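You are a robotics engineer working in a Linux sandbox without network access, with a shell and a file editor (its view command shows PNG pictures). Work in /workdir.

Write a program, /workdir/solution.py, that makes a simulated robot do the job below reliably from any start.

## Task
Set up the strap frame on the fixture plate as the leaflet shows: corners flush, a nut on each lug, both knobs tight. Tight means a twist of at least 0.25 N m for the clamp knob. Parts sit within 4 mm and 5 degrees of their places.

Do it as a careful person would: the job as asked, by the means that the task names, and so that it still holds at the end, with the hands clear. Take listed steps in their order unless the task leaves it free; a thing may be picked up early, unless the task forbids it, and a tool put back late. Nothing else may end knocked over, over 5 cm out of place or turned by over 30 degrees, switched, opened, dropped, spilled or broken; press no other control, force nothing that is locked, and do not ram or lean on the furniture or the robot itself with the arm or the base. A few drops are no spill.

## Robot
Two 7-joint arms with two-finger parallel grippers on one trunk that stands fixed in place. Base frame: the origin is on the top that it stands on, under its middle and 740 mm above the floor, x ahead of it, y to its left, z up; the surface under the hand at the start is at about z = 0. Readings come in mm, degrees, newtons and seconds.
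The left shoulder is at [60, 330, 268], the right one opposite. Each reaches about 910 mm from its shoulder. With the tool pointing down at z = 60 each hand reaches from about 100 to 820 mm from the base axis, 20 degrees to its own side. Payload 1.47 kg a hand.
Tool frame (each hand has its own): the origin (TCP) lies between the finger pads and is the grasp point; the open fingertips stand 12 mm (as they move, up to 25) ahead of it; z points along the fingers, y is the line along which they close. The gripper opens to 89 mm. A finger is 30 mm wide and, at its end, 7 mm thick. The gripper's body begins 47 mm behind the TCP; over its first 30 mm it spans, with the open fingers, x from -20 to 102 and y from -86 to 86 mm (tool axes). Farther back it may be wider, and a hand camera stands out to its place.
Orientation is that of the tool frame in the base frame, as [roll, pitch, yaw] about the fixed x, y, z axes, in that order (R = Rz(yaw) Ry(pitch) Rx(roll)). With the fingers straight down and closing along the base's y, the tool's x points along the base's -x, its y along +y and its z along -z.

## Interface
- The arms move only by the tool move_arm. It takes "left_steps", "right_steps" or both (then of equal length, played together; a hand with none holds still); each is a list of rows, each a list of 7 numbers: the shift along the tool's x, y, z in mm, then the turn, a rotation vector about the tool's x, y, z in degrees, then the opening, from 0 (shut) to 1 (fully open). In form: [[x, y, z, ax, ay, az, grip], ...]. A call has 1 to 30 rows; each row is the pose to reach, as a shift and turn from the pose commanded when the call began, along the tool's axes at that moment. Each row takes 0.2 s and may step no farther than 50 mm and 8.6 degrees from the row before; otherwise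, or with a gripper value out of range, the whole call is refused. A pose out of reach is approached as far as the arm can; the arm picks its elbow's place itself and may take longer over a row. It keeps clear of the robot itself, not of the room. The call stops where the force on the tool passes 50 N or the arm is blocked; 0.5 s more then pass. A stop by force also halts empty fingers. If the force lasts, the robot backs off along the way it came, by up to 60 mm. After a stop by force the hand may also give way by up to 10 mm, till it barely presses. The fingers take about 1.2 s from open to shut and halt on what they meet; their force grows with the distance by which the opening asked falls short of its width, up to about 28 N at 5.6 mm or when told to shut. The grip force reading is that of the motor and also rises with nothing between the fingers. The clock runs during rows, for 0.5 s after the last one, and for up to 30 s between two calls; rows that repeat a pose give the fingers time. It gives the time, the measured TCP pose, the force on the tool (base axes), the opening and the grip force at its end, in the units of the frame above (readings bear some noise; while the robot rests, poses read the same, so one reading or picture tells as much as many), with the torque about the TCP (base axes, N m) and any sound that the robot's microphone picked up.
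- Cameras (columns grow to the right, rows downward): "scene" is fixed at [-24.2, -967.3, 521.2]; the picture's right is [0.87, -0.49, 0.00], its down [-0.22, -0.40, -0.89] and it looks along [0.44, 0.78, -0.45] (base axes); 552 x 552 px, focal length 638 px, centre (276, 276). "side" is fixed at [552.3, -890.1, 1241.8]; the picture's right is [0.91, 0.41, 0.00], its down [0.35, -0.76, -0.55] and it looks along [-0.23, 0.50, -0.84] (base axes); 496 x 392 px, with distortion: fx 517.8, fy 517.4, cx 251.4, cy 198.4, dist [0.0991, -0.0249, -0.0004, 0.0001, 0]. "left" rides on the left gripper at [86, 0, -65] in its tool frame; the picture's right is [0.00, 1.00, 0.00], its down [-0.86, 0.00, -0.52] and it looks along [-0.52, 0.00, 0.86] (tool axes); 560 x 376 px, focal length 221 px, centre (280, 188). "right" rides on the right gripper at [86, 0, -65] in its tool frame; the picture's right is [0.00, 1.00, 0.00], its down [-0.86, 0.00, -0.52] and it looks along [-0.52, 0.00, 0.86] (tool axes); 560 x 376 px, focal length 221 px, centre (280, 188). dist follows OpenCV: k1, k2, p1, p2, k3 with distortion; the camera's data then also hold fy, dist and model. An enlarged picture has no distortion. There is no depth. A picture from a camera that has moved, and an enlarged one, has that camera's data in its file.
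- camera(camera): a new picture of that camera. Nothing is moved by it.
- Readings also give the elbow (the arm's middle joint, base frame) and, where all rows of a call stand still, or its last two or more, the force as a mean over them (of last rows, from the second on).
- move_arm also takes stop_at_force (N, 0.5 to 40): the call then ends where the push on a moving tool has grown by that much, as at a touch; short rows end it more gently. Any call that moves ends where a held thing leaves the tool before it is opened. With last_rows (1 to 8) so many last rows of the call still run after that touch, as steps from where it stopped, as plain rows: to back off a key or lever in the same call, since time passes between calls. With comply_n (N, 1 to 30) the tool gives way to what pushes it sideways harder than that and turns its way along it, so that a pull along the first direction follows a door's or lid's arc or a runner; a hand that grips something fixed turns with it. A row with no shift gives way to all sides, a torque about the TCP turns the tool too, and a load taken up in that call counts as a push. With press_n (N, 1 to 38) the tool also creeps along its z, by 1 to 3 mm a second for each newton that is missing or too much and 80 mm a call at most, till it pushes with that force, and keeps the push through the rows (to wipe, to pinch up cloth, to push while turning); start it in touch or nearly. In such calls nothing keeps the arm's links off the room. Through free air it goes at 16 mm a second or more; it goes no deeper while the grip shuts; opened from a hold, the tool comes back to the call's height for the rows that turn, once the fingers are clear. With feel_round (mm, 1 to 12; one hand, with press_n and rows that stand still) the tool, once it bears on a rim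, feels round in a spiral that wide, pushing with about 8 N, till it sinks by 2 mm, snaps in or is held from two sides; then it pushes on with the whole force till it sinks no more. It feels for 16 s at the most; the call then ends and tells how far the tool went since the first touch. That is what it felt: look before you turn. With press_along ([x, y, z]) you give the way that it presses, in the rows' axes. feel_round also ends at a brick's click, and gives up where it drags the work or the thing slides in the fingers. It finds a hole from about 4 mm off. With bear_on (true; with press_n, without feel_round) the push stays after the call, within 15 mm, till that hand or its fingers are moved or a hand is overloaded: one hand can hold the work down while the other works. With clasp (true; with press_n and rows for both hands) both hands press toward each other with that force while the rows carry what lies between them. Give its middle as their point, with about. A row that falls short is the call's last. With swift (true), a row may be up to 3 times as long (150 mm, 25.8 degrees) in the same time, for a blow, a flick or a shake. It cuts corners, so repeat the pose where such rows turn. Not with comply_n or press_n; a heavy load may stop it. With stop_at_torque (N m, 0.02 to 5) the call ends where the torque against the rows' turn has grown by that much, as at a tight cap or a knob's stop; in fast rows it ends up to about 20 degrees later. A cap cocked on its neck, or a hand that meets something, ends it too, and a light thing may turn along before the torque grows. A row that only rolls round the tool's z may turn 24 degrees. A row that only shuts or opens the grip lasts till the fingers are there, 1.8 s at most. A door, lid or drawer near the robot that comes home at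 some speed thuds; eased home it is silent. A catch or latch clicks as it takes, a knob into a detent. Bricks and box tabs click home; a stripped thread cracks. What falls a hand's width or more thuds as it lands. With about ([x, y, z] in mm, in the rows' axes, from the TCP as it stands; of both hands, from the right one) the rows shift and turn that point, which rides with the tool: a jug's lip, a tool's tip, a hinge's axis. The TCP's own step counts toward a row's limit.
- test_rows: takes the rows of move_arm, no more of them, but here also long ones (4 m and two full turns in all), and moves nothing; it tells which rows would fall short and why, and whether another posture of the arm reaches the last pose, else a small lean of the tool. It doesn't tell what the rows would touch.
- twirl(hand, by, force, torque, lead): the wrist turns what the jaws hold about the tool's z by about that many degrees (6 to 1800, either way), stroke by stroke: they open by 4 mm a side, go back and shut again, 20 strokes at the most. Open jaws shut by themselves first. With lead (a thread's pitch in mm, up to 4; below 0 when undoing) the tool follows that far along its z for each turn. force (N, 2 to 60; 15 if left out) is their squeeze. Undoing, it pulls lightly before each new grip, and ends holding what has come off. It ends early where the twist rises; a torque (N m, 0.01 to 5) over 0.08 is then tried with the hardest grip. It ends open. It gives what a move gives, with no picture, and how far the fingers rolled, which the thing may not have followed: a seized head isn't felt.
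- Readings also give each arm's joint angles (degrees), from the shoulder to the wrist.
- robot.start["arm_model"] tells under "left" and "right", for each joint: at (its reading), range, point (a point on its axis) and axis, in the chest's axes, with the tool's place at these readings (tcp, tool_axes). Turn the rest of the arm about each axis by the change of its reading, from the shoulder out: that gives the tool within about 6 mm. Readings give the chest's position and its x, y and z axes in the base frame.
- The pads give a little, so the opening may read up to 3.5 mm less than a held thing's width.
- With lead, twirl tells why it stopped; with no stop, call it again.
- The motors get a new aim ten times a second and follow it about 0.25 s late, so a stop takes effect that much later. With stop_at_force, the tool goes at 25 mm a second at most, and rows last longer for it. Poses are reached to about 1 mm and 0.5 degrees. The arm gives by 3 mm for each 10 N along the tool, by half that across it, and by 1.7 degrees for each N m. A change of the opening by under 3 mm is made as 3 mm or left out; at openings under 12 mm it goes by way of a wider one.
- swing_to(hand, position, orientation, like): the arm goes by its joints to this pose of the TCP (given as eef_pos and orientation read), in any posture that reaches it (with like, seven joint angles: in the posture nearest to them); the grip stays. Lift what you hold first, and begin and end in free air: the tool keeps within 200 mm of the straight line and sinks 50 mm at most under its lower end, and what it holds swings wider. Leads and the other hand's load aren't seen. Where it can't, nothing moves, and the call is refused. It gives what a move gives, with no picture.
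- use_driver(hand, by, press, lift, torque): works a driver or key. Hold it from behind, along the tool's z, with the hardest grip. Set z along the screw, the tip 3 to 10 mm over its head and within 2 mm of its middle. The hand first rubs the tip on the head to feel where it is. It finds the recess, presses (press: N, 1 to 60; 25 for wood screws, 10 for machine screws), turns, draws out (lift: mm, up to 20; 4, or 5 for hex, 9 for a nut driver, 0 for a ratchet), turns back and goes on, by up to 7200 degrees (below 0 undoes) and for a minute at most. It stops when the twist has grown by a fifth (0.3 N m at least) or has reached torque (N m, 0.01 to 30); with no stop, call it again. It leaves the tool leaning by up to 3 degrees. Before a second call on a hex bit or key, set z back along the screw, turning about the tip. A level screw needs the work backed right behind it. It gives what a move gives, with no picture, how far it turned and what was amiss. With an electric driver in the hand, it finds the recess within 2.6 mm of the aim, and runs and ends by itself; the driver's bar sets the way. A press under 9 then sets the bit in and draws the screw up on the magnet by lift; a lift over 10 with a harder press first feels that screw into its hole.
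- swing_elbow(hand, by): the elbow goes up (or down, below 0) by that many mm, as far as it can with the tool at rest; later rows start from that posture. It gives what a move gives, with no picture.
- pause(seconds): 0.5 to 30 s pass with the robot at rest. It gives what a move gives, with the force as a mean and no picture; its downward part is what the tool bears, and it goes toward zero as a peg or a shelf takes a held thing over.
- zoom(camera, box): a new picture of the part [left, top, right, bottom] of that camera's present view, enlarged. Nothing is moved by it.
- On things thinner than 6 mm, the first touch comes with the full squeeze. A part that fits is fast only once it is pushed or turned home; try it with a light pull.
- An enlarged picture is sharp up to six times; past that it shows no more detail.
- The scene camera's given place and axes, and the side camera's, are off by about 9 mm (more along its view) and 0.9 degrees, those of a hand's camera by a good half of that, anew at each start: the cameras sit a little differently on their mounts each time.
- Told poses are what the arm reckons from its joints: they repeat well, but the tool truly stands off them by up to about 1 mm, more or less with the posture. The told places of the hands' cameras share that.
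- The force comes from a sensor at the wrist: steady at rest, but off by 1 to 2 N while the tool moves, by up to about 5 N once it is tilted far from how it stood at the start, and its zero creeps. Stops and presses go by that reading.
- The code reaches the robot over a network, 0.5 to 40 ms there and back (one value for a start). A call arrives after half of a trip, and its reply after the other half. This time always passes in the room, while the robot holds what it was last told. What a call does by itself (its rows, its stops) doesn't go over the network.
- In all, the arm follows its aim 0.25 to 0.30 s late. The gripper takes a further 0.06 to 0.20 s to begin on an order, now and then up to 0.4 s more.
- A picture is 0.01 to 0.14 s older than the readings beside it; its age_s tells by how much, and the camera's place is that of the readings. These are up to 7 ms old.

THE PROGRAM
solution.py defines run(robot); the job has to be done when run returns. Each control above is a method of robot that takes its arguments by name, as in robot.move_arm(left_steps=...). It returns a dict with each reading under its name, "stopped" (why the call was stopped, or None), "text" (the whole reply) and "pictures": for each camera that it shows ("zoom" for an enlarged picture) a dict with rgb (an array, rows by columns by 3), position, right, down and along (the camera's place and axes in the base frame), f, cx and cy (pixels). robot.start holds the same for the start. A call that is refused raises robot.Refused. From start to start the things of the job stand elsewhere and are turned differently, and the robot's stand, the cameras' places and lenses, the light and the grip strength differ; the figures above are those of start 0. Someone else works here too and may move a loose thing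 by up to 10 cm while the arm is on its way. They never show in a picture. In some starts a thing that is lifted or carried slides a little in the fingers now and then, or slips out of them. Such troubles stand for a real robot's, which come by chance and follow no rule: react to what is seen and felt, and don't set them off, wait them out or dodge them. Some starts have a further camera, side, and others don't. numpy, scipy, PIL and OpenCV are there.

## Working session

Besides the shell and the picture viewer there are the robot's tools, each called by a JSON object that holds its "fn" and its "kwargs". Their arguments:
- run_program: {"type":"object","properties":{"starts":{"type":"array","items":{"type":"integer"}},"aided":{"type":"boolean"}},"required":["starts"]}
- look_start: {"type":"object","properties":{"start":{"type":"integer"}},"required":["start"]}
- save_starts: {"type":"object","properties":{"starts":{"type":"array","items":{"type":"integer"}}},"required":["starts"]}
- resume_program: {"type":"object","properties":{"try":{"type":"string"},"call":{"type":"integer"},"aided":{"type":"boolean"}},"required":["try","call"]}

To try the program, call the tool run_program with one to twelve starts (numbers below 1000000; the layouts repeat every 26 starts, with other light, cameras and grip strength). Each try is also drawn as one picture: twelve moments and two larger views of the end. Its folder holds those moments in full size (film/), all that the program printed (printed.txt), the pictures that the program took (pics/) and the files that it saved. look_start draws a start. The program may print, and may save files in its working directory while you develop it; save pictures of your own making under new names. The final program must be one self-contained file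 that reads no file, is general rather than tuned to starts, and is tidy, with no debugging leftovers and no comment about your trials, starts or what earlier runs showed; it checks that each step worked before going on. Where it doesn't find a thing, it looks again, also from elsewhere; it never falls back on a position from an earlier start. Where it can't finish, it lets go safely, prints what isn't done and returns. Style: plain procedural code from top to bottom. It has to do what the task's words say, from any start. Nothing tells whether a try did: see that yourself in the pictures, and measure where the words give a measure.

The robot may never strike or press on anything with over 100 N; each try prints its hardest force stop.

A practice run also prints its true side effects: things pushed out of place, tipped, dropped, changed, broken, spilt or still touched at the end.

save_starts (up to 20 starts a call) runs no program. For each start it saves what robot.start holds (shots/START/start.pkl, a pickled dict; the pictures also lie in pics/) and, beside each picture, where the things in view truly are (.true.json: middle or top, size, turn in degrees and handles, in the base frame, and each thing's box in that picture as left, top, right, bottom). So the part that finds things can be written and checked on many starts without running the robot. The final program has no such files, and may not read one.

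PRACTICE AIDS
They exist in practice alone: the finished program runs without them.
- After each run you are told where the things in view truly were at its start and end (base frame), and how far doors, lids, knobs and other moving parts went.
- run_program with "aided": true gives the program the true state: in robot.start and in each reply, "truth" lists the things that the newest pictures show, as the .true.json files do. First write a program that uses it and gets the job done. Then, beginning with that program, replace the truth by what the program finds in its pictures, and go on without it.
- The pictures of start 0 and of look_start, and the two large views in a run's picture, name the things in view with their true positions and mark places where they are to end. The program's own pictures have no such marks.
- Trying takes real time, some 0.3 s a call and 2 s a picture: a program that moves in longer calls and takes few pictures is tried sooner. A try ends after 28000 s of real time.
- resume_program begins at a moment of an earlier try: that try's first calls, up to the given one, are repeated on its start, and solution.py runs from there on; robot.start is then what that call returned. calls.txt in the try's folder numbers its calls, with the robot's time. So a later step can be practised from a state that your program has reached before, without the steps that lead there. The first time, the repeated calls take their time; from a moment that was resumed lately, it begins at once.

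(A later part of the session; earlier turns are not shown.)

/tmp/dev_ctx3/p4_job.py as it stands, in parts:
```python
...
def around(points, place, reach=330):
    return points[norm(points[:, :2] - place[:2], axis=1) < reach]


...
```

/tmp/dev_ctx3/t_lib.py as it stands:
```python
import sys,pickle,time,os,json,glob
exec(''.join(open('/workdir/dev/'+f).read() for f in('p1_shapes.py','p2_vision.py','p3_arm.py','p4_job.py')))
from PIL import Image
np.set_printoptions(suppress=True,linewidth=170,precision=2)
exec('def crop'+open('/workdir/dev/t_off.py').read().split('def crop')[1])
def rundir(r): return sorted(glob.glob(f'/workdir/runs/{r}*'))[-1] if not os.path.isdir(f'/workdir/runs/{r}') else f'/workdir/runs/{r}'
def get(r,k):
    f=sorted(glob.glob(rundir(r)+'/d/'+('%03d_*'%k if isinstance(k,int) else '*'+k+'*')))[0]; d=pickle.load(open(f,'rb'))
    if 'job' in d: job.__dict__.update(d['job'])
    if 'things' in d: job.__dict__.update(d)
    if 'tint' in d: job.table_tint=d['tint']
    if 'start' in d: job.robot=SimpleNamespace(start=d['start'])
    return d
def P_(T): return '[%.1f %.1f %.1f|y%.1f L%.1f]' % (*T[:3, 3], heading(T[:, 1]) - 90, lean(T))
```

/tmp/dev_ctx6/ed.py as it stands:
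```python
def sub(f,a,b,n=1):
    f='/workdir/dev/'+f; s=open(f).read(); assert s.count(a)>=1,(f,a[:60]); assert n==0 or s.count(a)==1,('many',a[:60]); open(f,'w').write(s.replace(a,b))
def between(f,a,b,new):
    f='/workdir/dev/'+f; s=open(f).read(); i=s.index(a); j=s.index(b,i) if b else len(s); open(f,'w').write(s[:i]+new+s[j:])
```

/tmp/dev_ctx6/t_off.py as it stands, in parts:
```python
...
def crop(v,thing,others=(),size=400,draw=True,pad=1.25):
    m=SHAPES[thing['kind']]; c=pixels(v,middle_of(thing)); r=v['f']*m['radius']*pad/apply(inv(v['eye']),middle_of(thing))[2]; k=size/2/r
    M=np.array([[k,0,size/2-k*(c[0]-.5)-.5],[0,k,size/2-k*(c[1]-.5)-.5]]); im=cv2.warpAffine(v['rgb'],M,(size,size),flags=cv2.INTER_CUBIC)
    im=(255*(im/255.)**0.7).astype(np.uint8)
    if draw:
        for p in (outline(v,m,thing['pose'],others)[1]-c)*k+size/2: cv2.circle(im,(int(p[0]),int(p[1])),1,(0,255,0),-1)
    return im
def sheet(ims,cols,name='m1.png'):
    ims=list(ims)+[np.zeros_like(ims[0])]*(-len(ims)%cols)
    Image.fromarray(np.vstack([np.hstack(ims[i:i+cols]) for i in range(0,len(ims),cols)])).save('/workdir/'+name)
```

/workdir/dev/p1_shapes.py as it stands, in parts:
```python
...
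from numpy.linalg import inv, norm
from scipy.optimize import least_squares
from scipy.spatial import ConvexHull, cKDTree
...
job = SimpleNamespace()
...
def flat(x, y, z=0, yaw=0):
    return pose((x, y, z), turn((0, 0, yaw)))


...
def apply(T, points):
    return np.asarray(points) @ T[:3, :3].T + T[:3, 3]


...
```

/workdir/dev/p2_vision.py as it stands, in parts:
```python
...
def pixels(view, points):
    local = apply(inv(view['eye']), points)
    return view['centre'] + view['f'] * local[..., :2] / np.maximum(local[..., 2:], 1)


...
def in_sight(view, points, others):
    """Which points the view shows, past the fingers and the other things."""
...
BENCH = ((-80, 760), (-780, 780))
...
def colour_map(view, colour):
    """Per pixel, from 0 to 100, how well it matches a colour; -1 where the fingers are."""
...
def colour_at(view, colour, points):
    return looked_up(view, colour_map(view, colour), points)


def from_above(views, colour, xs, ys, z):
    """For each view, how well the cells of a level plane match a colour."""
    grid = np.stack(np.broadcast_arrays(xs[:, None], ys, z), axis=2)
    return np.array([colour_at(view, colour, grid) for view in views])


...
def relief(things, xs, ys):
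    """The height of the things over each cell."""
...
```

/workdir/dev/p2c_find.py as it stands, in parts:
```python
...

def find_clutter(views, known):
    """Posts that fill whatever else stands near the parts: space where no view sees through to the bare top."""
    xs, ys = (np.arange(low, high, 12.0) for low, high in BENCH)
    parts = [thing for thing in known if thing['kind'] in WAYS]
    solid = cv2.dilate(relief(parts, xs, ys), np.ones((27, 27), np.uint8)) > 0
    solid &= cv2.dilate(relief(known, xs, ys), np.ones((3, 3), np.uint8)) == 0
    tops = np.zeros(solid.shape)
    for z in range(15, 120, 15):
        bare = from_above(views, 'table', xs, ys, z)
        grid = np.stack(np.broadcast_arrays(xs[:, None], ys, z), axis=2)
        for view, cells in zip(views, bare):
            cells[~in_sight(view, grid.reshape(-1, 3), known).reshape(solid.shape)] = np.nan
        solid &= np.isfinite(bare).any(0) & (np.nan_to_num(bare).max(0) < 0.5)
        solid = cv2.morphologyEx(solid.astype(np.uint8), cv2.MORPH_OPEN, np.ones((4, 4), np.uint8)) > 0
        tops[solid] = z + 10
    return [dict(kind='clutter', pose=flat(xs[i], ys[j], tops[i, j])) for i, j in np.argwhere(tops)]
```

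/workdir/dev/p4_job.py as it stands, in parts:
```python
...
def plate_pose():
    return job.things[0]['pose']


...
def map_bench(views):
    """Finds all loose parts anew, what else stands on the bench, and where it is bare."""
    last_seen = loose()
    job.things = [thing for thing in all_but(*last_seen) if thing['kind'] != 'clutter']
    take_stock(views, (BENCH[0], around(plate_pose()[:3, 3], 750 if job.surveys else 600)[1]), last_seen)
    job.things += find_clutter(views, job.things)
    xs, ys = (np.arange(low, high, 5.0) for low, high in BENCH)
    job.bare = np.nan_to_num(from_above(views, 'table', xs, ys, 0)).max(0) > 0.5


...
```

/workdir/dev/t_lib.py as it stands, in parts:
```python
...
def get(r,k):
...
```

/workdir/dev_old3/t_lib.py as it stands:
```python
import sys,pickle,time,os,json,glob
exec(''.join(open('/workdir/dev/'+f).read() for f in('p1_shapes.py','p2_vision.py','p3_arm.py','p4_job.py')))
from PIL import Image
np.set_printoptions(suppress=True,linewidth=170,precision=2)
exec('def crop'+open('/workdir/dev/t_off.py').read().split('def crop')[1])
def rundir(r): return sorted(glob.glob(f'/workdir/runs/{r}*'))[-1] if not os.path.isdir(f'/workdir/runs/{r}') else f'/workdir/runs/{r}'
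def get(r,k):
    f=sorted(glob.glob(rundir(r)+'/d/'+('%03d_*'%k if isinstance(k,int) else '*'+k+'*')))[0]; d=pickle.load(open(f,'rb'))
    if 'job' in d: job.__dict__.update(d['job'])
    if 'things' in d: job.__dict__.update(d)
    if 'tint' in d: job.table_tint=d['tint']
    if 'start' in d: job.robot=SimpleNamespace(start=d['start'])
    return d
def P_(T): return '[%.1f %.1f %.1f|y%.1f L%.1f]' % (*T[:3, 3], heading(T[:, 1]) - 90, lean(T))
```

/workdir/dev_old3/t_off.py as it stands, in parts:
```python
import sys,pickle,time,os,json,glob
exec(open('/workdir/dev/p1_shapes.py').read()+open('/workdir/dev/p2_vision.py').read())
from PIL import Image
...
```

View /workdir/m1.png

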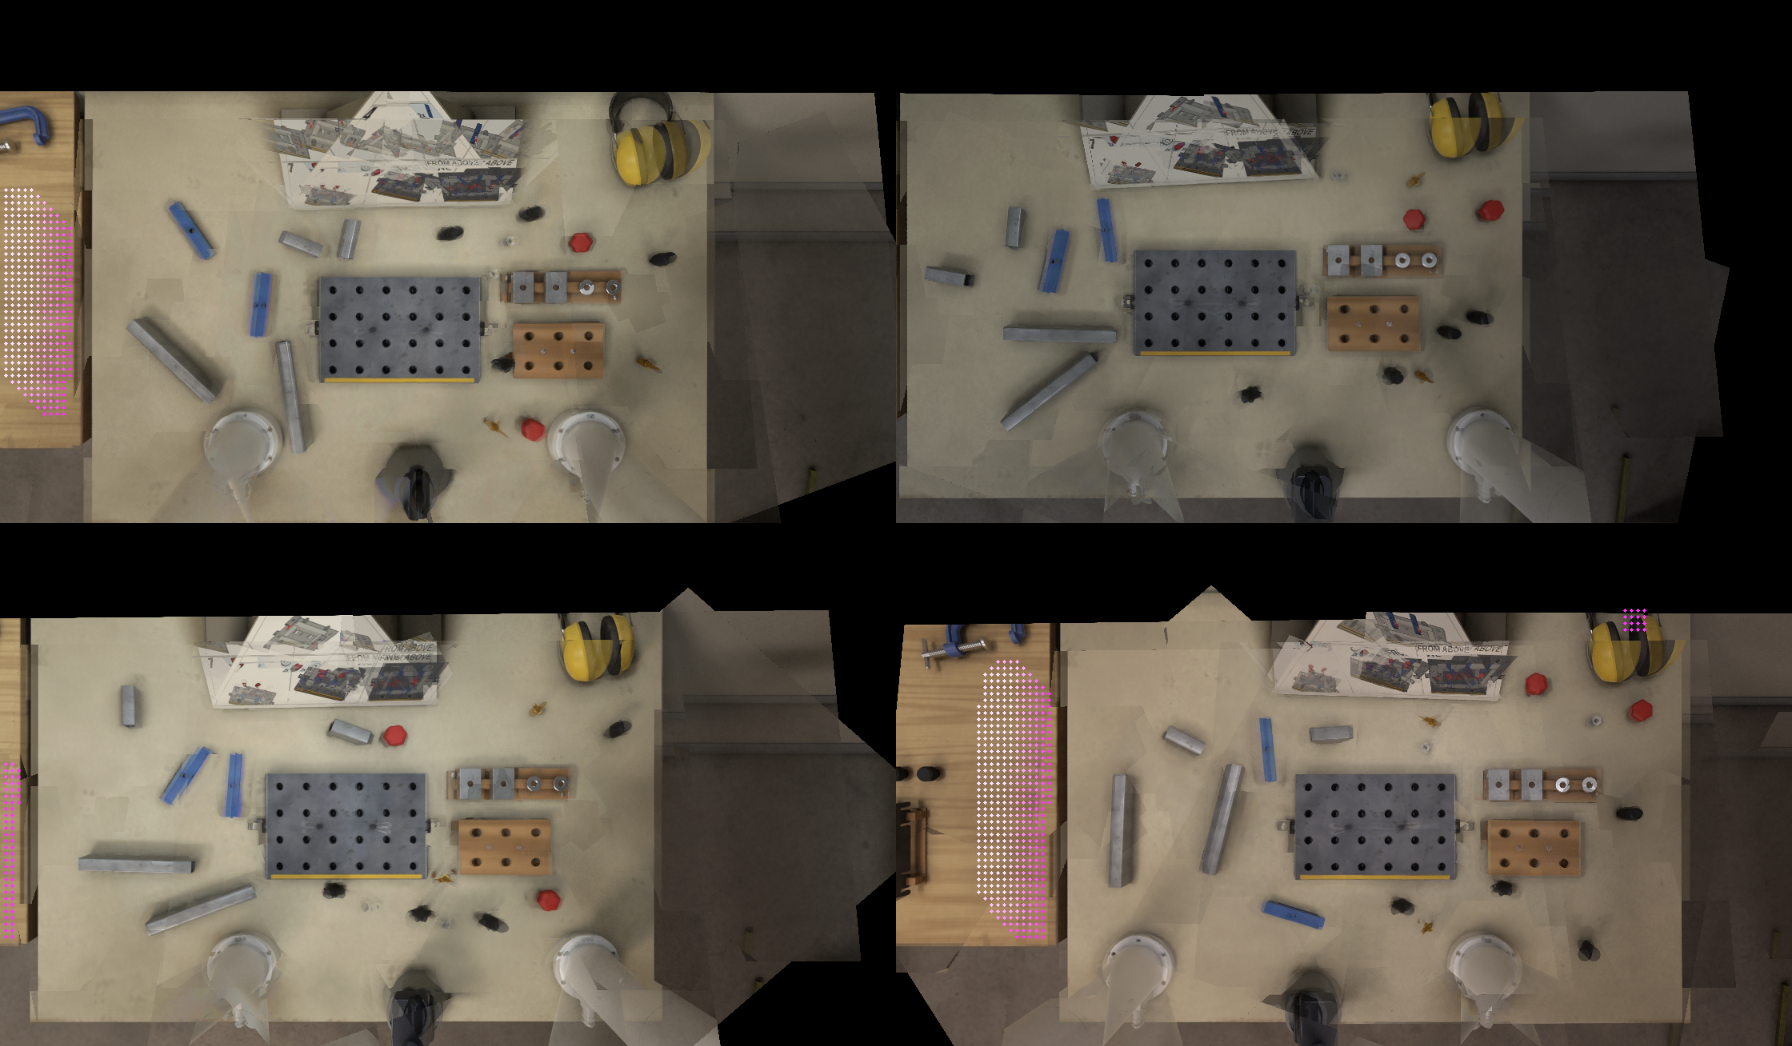

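```bash
cd /workdir; cat > /tmp/c2.py <<'E'
exec(open('/workdir/dev/t_lib.py').read())
rows=[]
for r in sys.argv[1:]:
    d=get(r,'stock'); V=d['views']
    c=apply(plate_pose(),(345,-470,20))
    t1=[];t2=[]
    for v in V:
        uv=pixels(v,c)
        if not ((uv>0)&(uv<v['size'])).all(): continue
        s=v['f']*150/norm(v['eye'][:3,3]-c)
        bx=(int(uv[0]-s),int(uv[1]-s),int(uv[0]+s),int(uv[1]+s))
        t1.append(np.array(Image.fromarray(v['rgb']).crop(bx).resize((220,220),Image.LANCZOS)))
        m=np.uint8(np.clip(colour_map(v,'table').astype(int)*2.5,0,255))
        t1.append(np.array(Image.fromarray(np.dstack([m]*3)).crop(bx).resize((220,220))))
    t1+= [np.zeros((220,220,3),np.uint8)]*(8-len(t1))
    rows.append(np.hstack(t1[:8]))
Image.fromarray(np.vstack(rows)).save('m1.png')
E
OMP_NUM_THREADS=1 python /tmp/c2.py 022_start27 022_start30 022_start35 022_start28 022_start33 2>&1 | grep -v Warn
```

```text
(no output)
```

View /workdir/m1.png

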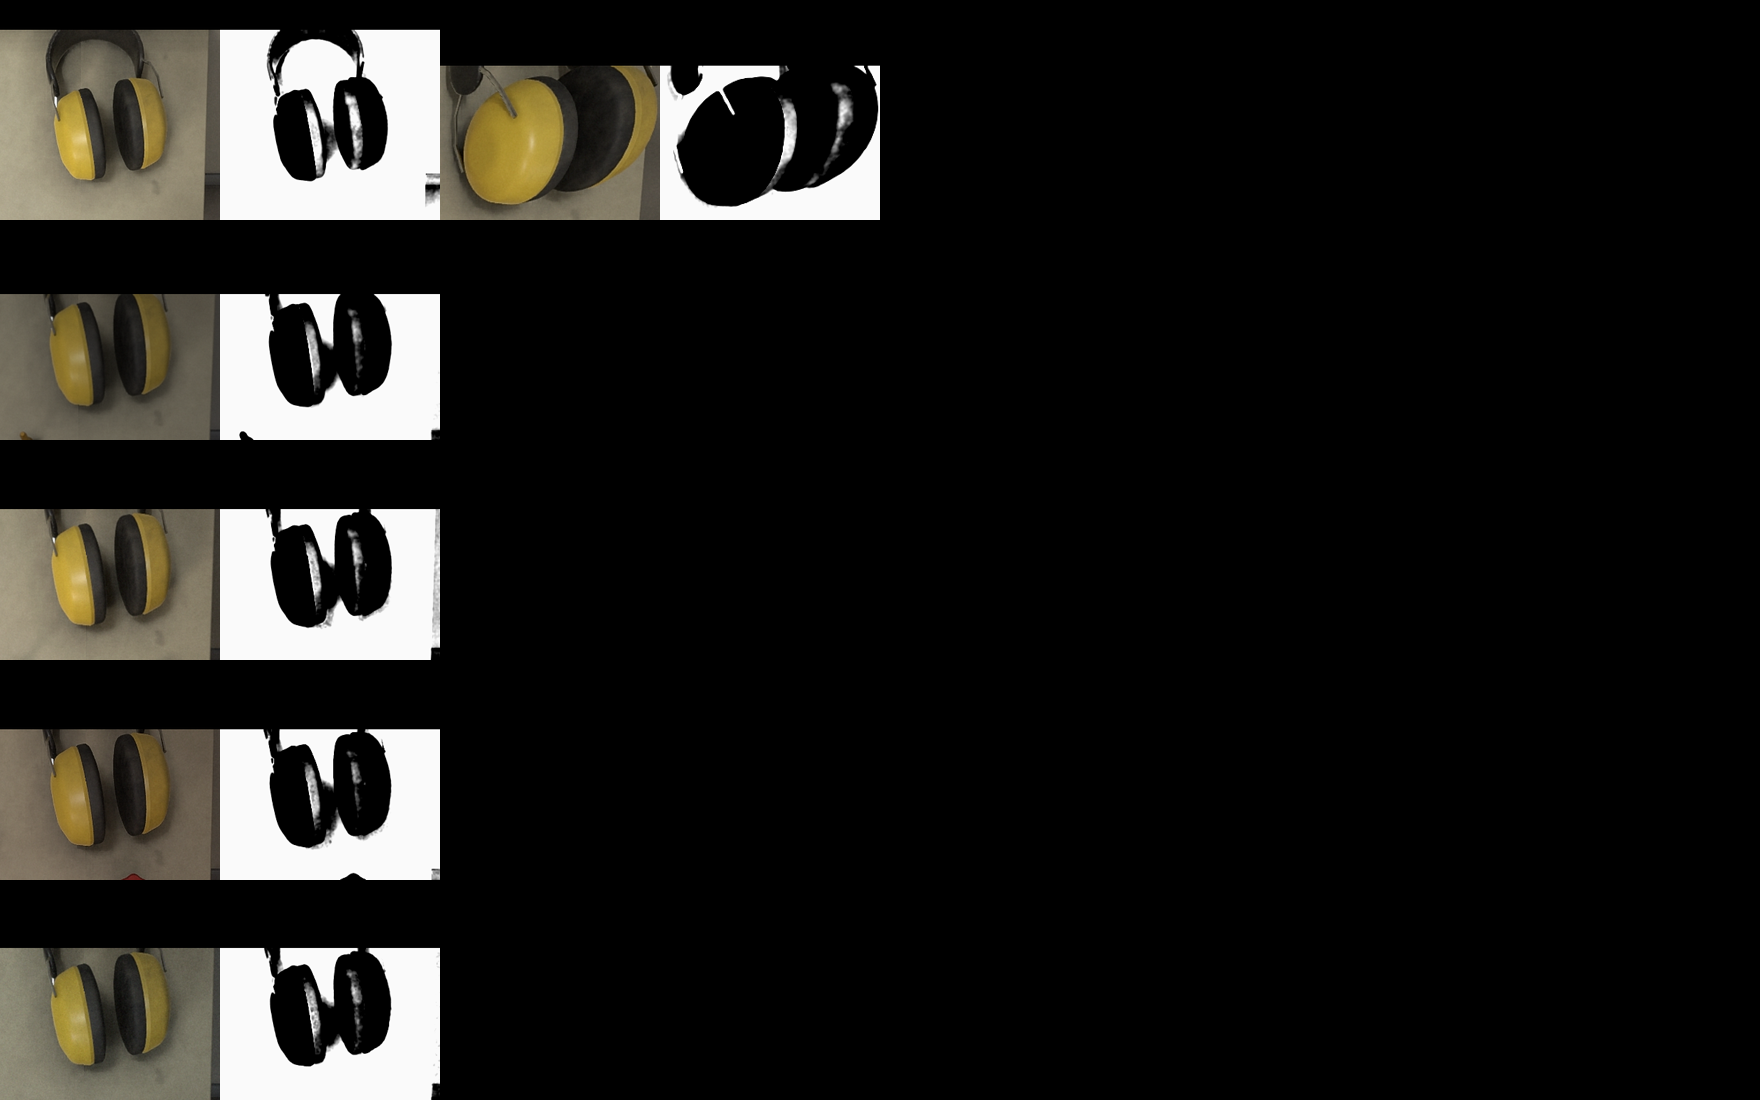

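```bash
cd /workdir; cat > /tmp/e1.py <<'E'
from ed import *
between('dev/p2c_find.py', 'def find_clutter', None, '') if False else None
s=open('dev/p2c_find.py').read()
i=s.index('def find_clutter')
s=s[:i]+'''def find_clutter(views, known, region):
    """Posts that fill whatever else stands on the bench: space where no view sees through to the bare top."""
    xs, ys = (np.arange(low, high, 12.0) for low, high in region)
    solid = cv2.dilate(relief(known, xs, ys), np.ones((3, 3), np.uint8)) == 0
    tops = np.zeros(solid.shape, np.float32)
    for z in range(30, 120, 15):
        bare = from_above(views, 'table', xs, ys, z)
        grid = np.stack(np.broadcast_arrays(xs[:, None], ys, z), axis=2)
        for view, cells in zip(views, bare):
            cells[~in_sight(view, grid.reshape(-1, 3), known).reshape(solid.shape)] = np.nan
        filled = np.isfinite(bare).any(0) & (np.nan_to_num(bare).max(0) < 0.5)
        solid = binary_opening(solid & (filled | binary_closing(filled, np.ones((3, 3)))), np.ones((4, 4)))
        tops[binary_dilation(solid)] = z + 10
    return [dict(kind='clutter', pose=flat(xs[i], ys[j], tops[i, j])) for i, j in np.argwhere(tops)]
'''
open('dev/p2c_find.py','w').write(s)
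sub('dev/p1_shapes.py','from scipy.optimize','from scipy.ndimage import binary_closing, binary_dilation, binary_opening\nfrom scipy.optimize')
sub('dev/p4_job.py','find_clutter(views, job.things)','find_clutter(views, job.things, (BENCH[0], around(plate_pose()[:3, 3], 600)[1]))')
E
cat dev/ed.py; PYTHONPATH=$PYTHONPATH:/workdir/dev python /tmp/e1.py
cat > /tmp/c1.py <<'E'
exec(open('/workdir/dev/t_lib.py').read())
import warnings; warnings.simplefilter('ignore')
from multiprocessing import Pool
def one(r):
    d=get(r,'stock'); V=d['views']
    px,py=plate_pose()[:2,3]
    job.things=[t for t in job.things if t['kind']!='clutter']
    t0=time.time(); job.things+=find_clutter(V, job.things, (BENCH[0], around(plate_pose()[:3, 3], 600)[1]))
    xs, ys = np.arange(px-400,px+480,2), np.arange(py-650,py+650,2)
    grid=np.stack(np.broadcast_arrays(xs[:,None],ys,35.),axis=2)
    acc=[]
    for v in V:
        uv=np.float32(pixels(v,grid)-.5)
        im=cv2.remap(v['rgb'].astype(np.float32),uv,None,cv2.INTER_LINEAR,borderValue=(-1000,)*3)
        m=colour_at(v,'table',grid)
        im[~np.isfinite(m)]=np.nan; im[im<0]=np.nan
        acc.append(im)
    im=np.nan_to_num(np.nanmedian(acc,0)).astype(np.uint8).copy()
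    zs=[]
    for t in job.things:
        if t['kind']=='clutter':
            x,y,z=t['pose'][:3,3]; zs.append(z); cv2.circle(im,(int((y-ys[0])/2),int((x-xs[0])/2)),1,(255,0,255) if z>75 else (0,255,255),-1)
    print(r,len(V),len(zs),zs and max(zs),plate_pose()[:2,3],'%.1fs'%(time.time()-t0))
    return cv2.resize(im[::-1,::-1],None,fx=.75,fy=.75,interpolation=cv2.INTER_AREA)
sheet(Pool(4).map(one,sys.argv[1:]),4)
E
nproc; OMP_NUM_THREADS=1 python /tmp/c1.py 022_start27 022_start30 022_start35 022_start28 022_start33 020_start{1,2,3,10,12} 019_start{4,7,8,9,11} 017_start5 2>&1 | grep -v Warn
```

```text
def sub(f,a,b,n=1):
    f='/workdir/dev/'+f; s=open(f).read(); assert s.count(a)>=1,(f,a[:60]); assert n==0 or s.count(a)==1,('many',a[:60]); open(f,'w').write(s.replace(a,b))
def between(f,a,b,new):
    f='/workdir/dev/'+f; s=open(f).read(); i=s.index(a); j=s.index(b,i) if b else len(s); open(f,'w').write(s[:i]+new+s[j:])
2
multiprocessing.pool.RemoteTraceback: 
"""
Traceback (most recent call last):
  File "/tmp/c1.py", line 8, in one
    t0=time.time(); job.things+=find_clutter(V, job.things, (BENCH[0], around(plate_pose()[:3, 3], 600)[1]))
                                ~~~~~~~~~~~~^^^^^^^^^^^^^^^^^^^^^^^^^^^^^^^^^^^^^^^^^^^^^^^^^^^^^^^^^^^^^^^^
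  File "<string>", line 846, in find_clutter
NameError: name 'binary_opening' is not defined
"""

The above exception was the direct cause of the following exception:

Traceback (most recent call last):
  File "/tmp/c1.py", line 25, in <module>
    sheet(Pool(4).map(one,sys.argv[1:]),4)
          ~~~~~~~~~~~^^^^^^^^^^^^^^^^^^
NameError: name 'binary_opening' is not definedTraceback (most recent call last):
  File "/tmp/e1.py", line 21, in <module>
    sub('dev/p1_shapes.py','from scipy.optimize','from scipy.ndimage import binary_closing, binary_dilation, binary_opening\nfrom scipy.optimize')
    ~~~^^^^^^^^^^^^^^^^^^^^^^^^^^^^^^^^^^^^^^^^^^^^^^^^^^^^^^^^^^^^^^^^^^^^^^^^^^^^^^^^^^^^^^^^^^^^^^^^^^^^^^^^^^^^^^^^^^^^^^^^^^^^^^^^^^^^^^^^^^^
  File "/workdir/dev/ed.py", line 2, in sub
    f='/workdir/dev/'+f; s=open(f).read(); assert s.count(a)>=1,(f,a[:60]); assert n==0 or s.count(a)==1,('many',a[:60]); open(f,'w').write(s.replace(a,b))
                           ~~~~^^^
FileNotFoundError: [Errno 2] No such file or directory: '/workdir/dev/dev/p1_shapes.py'
```

View /workdir/m1.png

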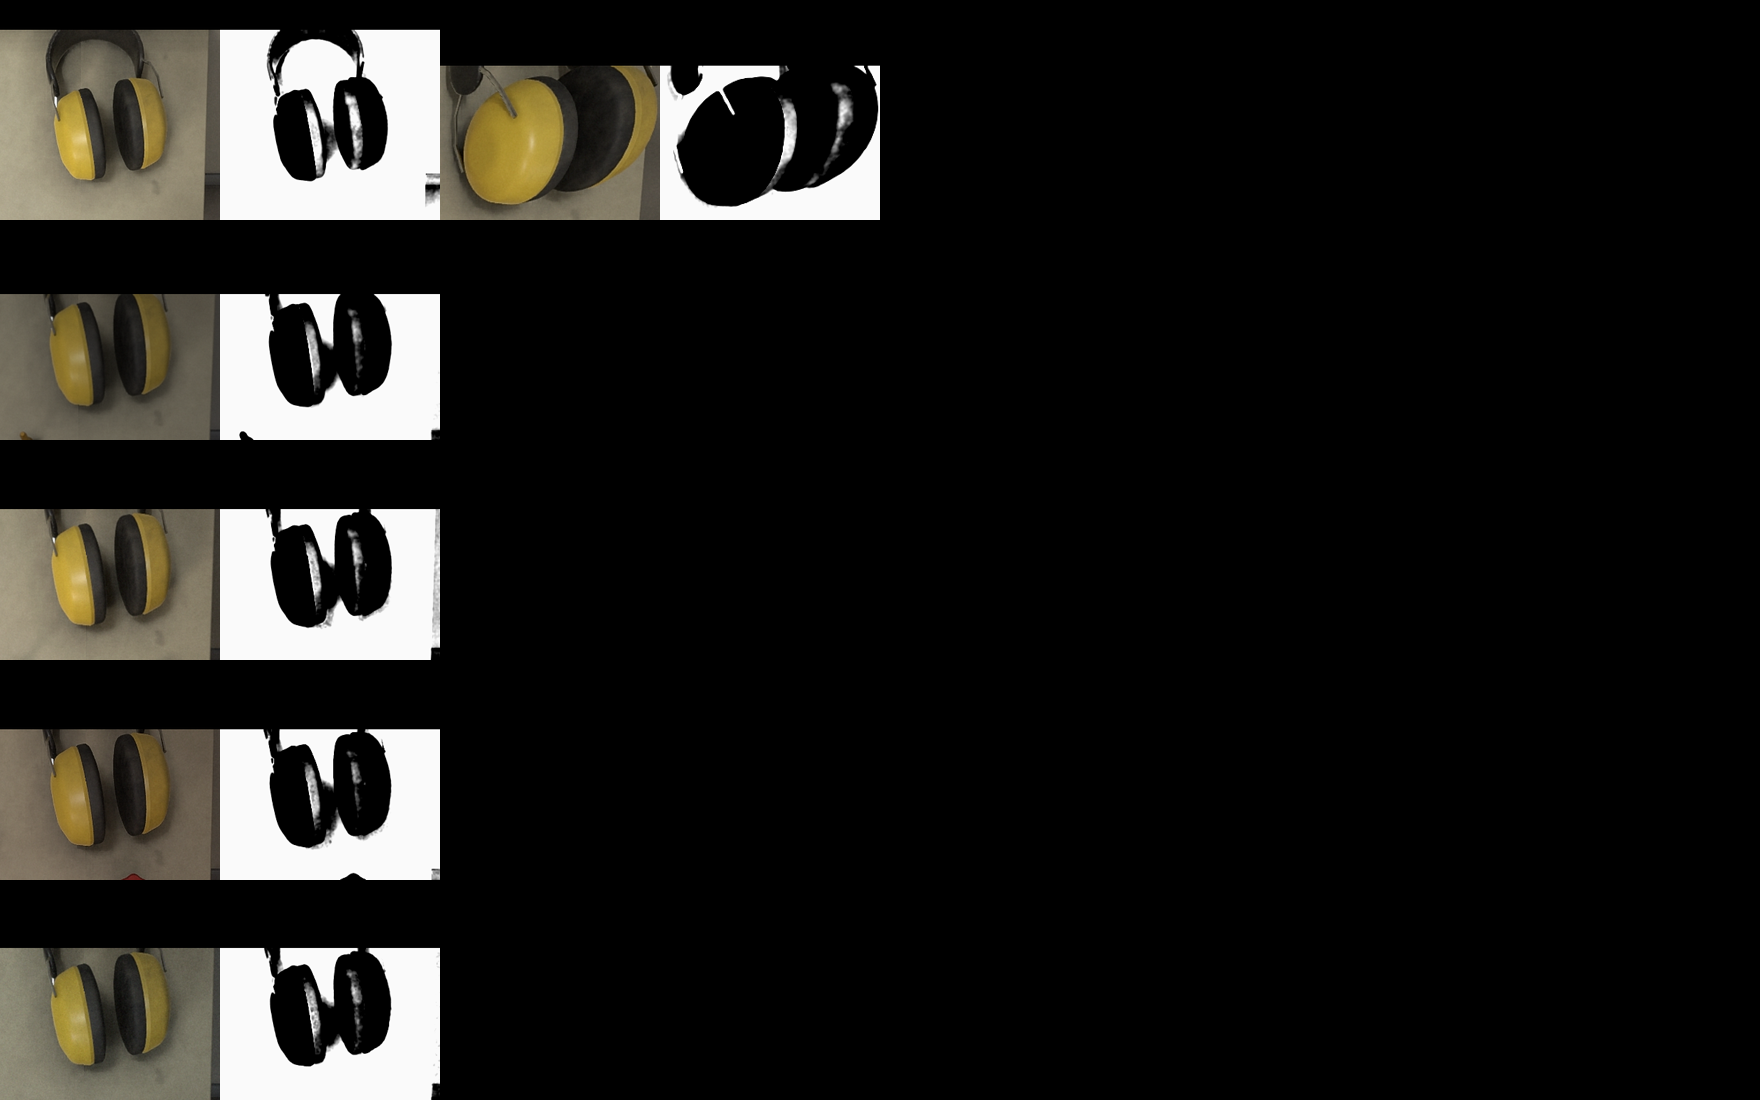

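```bash
cd /workdir; PYTHONPATH=$PYTHONPATH:/workdir/dev python - <<'E'
from ed import *
sub('p1_shapes.py','from scipy.optimize','from scipy.ndimage import binary_closing, binary_dilation, binary_opening\nfrom scipy.optimize')
sub('p4_job.py','find_clutter(views, job.things)','find_clutter(views, job.things, (BENCH[0], around(plate_pose()[:3, 3], 600)[1]))')
E
sed -i 's/Pool(4)/Pool(2)/' /tmp/c1.py; OMP_NUM_THREADS=1 python /tmp/c1.py 022_start27 022_start30 022_start35 022_start28 022_start33 020_start{1,2,3,10,12} 019_start{4,7,8,9,11} 017_start5 2>&1 | grep -v Warn
```

```text
022_start27 8 109 100.0 [281.22  30.27] 1.3s
022_start30 8 125 115.0 [331.66 180.83] 1.2s
022_start33 8 125 115.0 [331.01 -19.69] 1.3s
020_start1 8 120 115.0 [280.2   30.96] 1.2s
020_start10 8 125 115.0 [330.45 180.78] 1.3s
020_start12 8 125 115.0 [330.86  80.85] 1.2s
019_start8 8 125 85.0 [331.22 179.01] 1.3s
019_start9 8 125 115.0 [330.22 129.72] 1.2s
022_start35 8 125 115.0 [331.41 129.57] 1.3s
022_start28 8 125 115.0 [ 330.15 -120.04] 1.2s
020_start2 8 125 115.0 [ 331.21 -119.25] 1.3s
020_start3 8 125 115.0 [ 330.63 -119.81] 1.2s
019_start4 8 125 115.0 [331.37 179.93] 1.3s
019_start7 8 125 115.0 [330.27 -19.4 ] 1.2s
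019_start11 8 125 115.0 [330.86  81.13] 1.3s
017_start5 8 124 100.0 [330.34 178.97] 1.2s
```

View /workdir/m1.png

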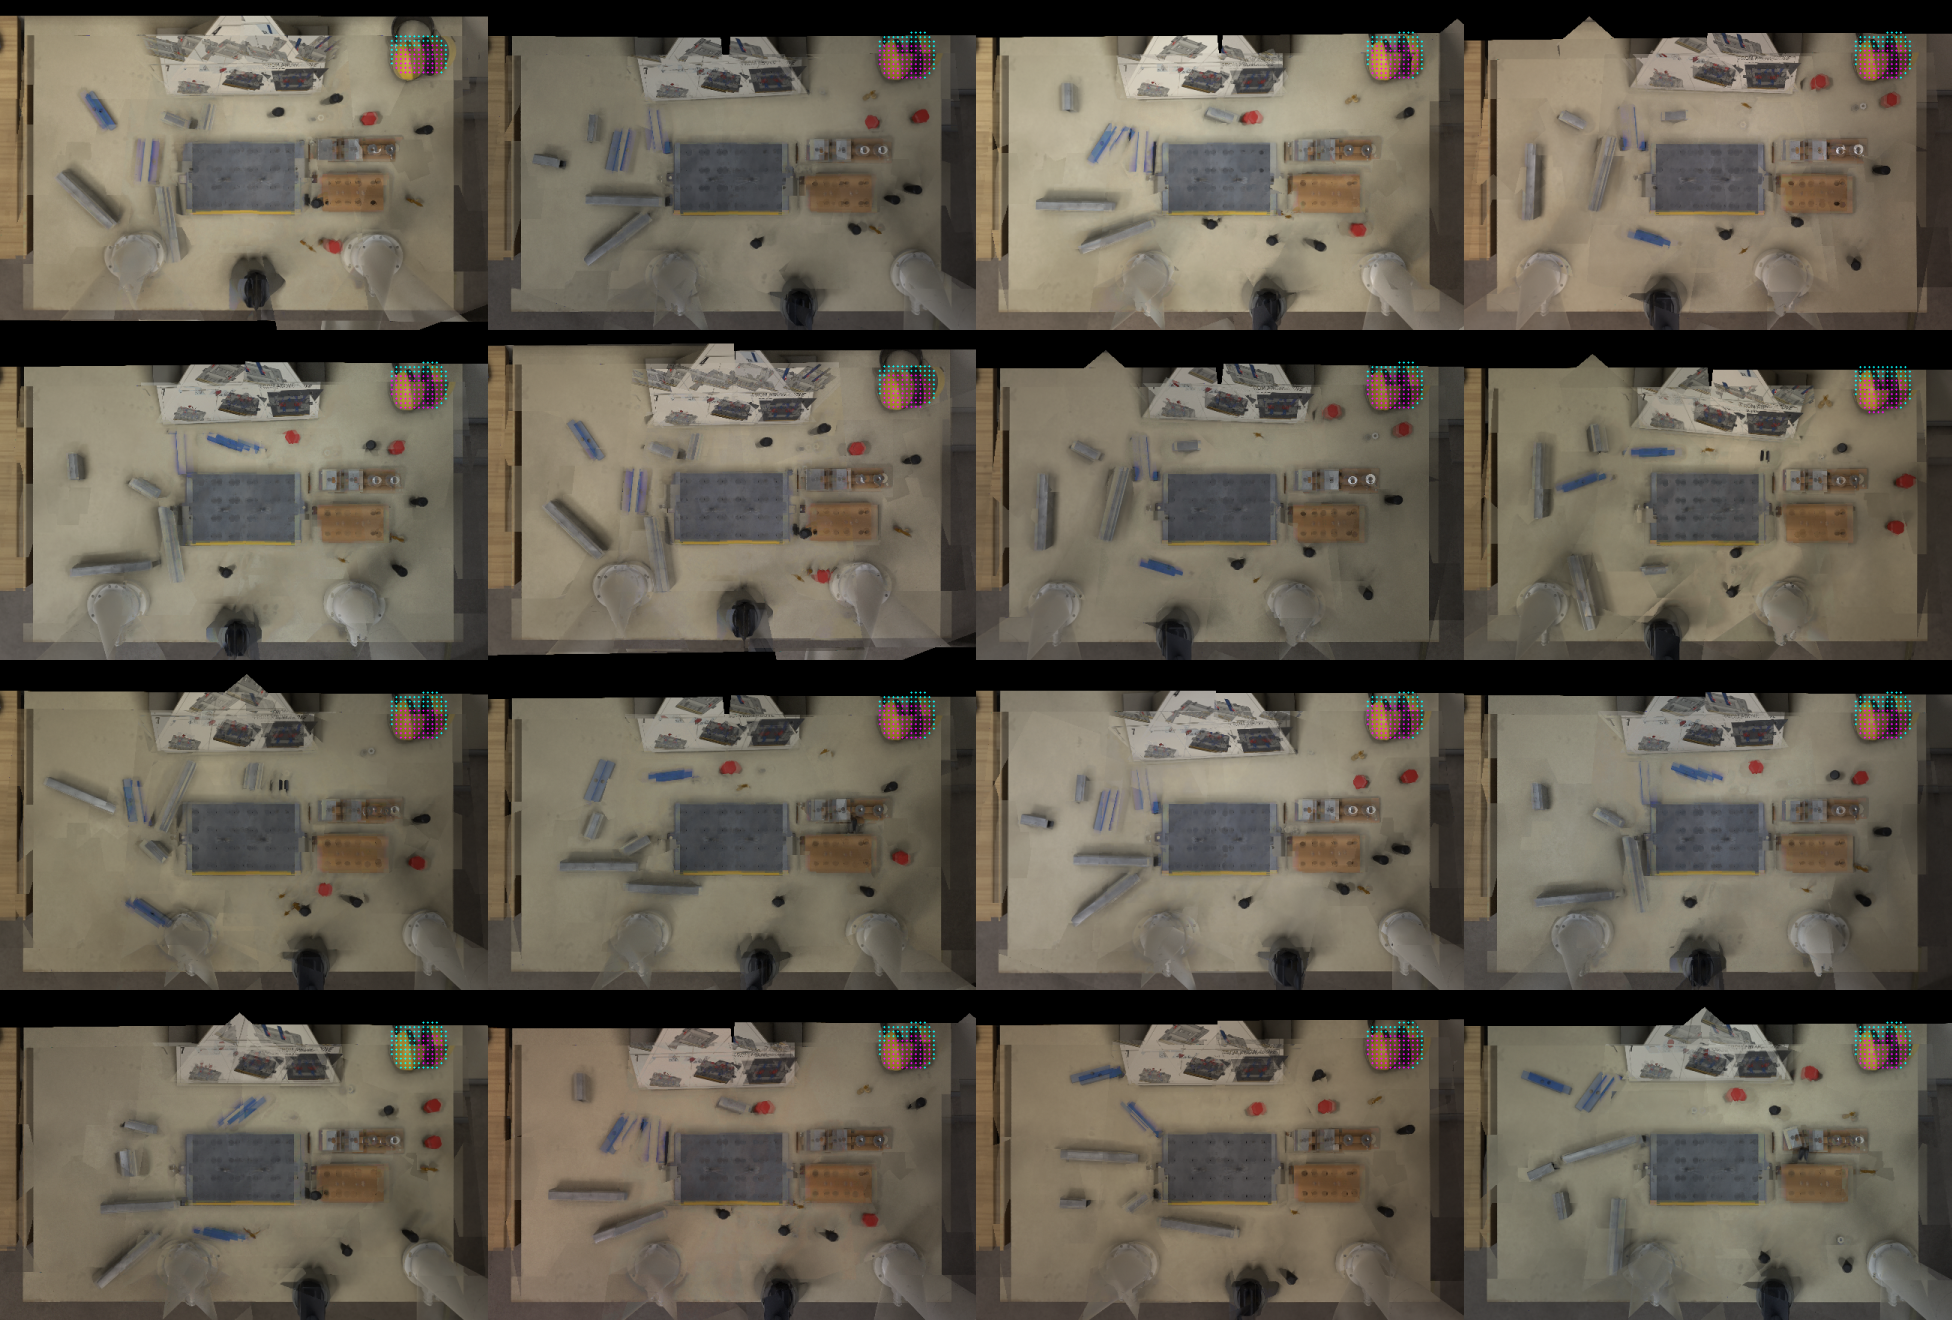

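```bash
cd /workdir; cat > /tmp/c3.py <<'E'
exec(open('/workdir/dev/t_lib.py').read())
np.set_printoptions(linewidth=250)
def hm(posts):
    P=np.array([apply(inv(plate_pose()),t['pose'][:3,3])+(0,0,18) for t in posts])
    i=np.rint((P[:,0]-240)/12).astype(int); j=np.rint((P[:,1]+570)/12).astype(int)
    H=np.zeros((18,18),int); k=(i>=0)&(i<18)&(j>=0)&(j<18); H[i[k],j[k]]=P[k,2]; return H
Hs=[]
for r in ('022_start27','019_start8','022_start30'):
    d=get(r,'stock'); V=d['views']; known=[t for t in job.things if t['kind']!='clutter']
    Hs.append(hm(find_clutter(V,known,(BENCH[0], around(plate_pose()[:3, 3], 600)[1]))))
# fine hull from many views
d=get('022_start30','stock'); V=d['views']+get('022_start30',66)['views']+get('022_start30',71)['views']
xs=plate_pose()[0,3]+240+12*np.arange(18); ys=plate_pose()[1,3]-570+12*np.arange(18); H=np.zeros((18,18),int)
for z in range(5,130,5):
    b=from_above(V,'table',xs,ys,z); y=from_above(V,'brass',xs,ys,z)
    H[(np.nan_to_num(b).max(0)<.5)&(np.isfinite(b).sum(0)>2)]=z
Hs.append(H)
for k in (0,2):
  for i in range(17,-1,-1): print(240+12*i,' | '.join(' '.join('%3d'%v if v else '  .' for v in h[i,::-1]) for h in Hs[k:k+2]))
  print()
E
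OMP_NUM_THREADS=1 python /tmp/c3.py
```

```text
444   .   .   .   .   .   .   .   .   .   .   .   .   .   .   .   .   .   . |   .   .   .   .   .   .   .   .   .   .   .   .   .   .   .   .   .   .
432   .   .   .   .   .   .   .   .   .   .   .   .   .   .   .   .   .   . |   .   .   .   .   .   .   .   .   .   .   .   .   .   .   .   .   .   .
420   .   .   .   .   .   .   .   .   .   .   .   .   .   .   .   .   .   . |   .   .   .   .   .   .   .   .   .   .   .   .   .   .   .   .   .   .
408   .   .   .   .   .   .   .   .   .   .   .   .   .   .   .   .   .   . |   .   .   .   .   .   .   .   .   .   .   .   .   .   .   .   .   .   .
396   .   .   .   .   .   .   .   .   .   .   .   .   .   .   .   .   .   . |   .   .   .   .   .   .   .   .   .   .  39  39  39  39   .   .   .   .
384   .   .   .  40  40  40  40  40  40  55  55  55  55   .   .   .   .   . |   .   .   .   .  39  39  39  39  39  39  54  54  54  54  39   .   .   .
372   .   .  40  40  55  55  55  55  55  70  70  70  70  55   .   .   .   . |   .   .   .  39  54  54  54  54  54  54  69  69  69  69  54  39   .   .
360   .   .  40  55  70  70  70  70  70  85  85  85  85  70  40   .   .   . |   .   .   .  54  69  69  69  69  69  69  84  84  84  84  69  39   .   .
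348   .   .  40  70 100 100 100 100 100 100 100 100  85  85  40   .   .   . |   .   .   .  69  69  69  69  69  69  84  84  84  84  84  84  54   .   .
336   .   .  40 100 100 100 100 100 100 100 100 100 100  85  40   .   .   . |   .   .   .  69  69  69  69  69  69  84  84  84  84  84  84  69   .   .
324   .   .  40 100 100 100 100 100 100 100 100 100 100  85  40   .   .   . |   .   .   .  69  69  69  69  69  69  84  84  84  84  84  84  69   .   .
312   .   .  40 100 100 100 100 100 100 100 100 100 100  85  40   .   .   . |   .   .   .  69  69  69  69  69  69  84  84  84  84  84  84  69   .   .
300   .   .   . 100 100 100 100 100 100 100 100 100 100  85  40   .   .   . |   .   .   .   .  69  69  69  69  69  84  84  84  84  84  84  69   .   .
288   .   .   .   . 100 100 100 100 100 100 100 100  85  40   .   .   .   . |   .   .   .   .  69  69  69  69  69  69  84  84  84  84  69   .   .   .
276   .   .   .   .   .   .   .   .   .   .   .   .   .   .   .   .   .   . |   .   .   .   .   .  69  69  69  69  69  69  69  69  69   .   .   .   .
264   .   .   .   .   .   .   .   .   .   .   .   .   .   .   .   .   .   . |   .   .   .   .   .   .   .   .   .   .   .   .   .   .   .   .   .   .
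252   .   .   .   .   .   .   .   .   .   .   .   .   .   .   .   .   .   . |   .   .   .   .   .   .   .   .   .   .   .   .   .   .   .   .   .   .
240   .   .   .   .   .   .   .   .   .   .   .   .   .   .   .   .   .   . |   .   .   .   .   .   .   .   .   .   .   .   .   .   .   .   .   .   .

444   .   .   .   .   .   .   .   .   .   .   .   .   .   .   .   .   .   . |   .   .   .  10  30  35  40  40  40  40  35  25  20   .   .   .   .   .
432   .   .   .   .   .   .   .   .   .   .   .   .   .   .   .   .   .   . |   .   .   .  30  40  45  50  50  55  50  45  40  25   .   .   .   .   .
420   .   .   .   .   .   .   .   .   .   .   .   .   .   .   .   .   .   . |   .   .   .  40  50  55  55  65  65  55  55  45  35   .   .   .   .   .
408   .   .   .   .   .   .   .   .   .   .   .   .   .   .   .   .   .   . |   .   .   .  50  60  65  75  75  75  70  60  50  35   .   .   .   .   .
396   .   .   .   .   .   .   .   .   .   .  40  40  40  40   .   .   .   . |   .   .   .  60  70   .  90  85  85  80  70  55  20  20   .   .   .   .
384   .   .   .   .  40  40  40  40  40  40  55  55  55  55  40   .   .   . |   .   .   .   .   5   .   .   .   .  85  75  60  35  30  15   .   .   .
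372   .   .   .  40  55  55  55  55  55  55  70  70  70  70  55  40   .   . |   .   .   .   .   5  30  35   5   .  95  80  55  50  40  20   .   .   .
360   .   .   .  55  85  85  85  85  85  85  85  85  85  85  70  55   .   . |   .   .   .   .  30  50  55  40   . 100  75  70  65  50  30   .   .   .
348   .   .   .  85  85  85 100 100 100 100 100 100 100  85  85  55   .   . |   .   .   .   .  55  65  70  60 100 100  85  80  75  65  35   .   .   .
336   .   .   .  85  85 115 115 115 115 115 115 115 100 100  85  70   .   . |   .   .   .   .  70  85  85  70 120 100 100  90  80  70  45   5   .   .
324   .   .   .  85 115 115 115 115 115 115 115 115 115 100  85  70   .   . |   .   .   .   .  80 100 100   . 120 115 110 100  85  75  45   .   .   .
312   .   .   .  85 115 115 115 115 115 115 115 115 115 100  85  70   .   . |   .   .   .   .  80 115 110  25  70  35 120 105  90  75  40   .   .   .
300   .   .   .   . 115 115 115 115 115 115 115 115 115 100  85  70   .   . |   .   .   .   .  65 115 100 120  80   . 120 105  90  70  30   .   .   .
288   .   .   .   . 115 115 115 115 115 115 115 115 115  85  70   .   .   . |   .   .   .   .   .  85 105 125  55   .   .  75  60   .   .   .   .   .
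276   .   .   .   .   . 115 115 115 115 115 115 115  85  70   .   .   .   . |   .   .   .   .   .  50  60  55   .   .   .   .   .   .   .   .   .   .
264   .   .   .   .   .   .   .   .   .   .   .   .   .   .   .   .   .   . |   .   .   .   .   . 120 115   .   .   .   .   .   .   .   .   .   .   .
252   .   .   .   .   .   .   .   .   .   .   .   .   .   .   .   .   .   . |   .   .   .   .   .   .   .   .   .   .   .   .   .   .   .   .   .   .
240   .   .   .   .   .   .   .   .   .   .   .   .   .   .   .   .   .   . |   .   .   .   .   .   .   .   .   .   .   .   .   .   .   .   .   .   .
```

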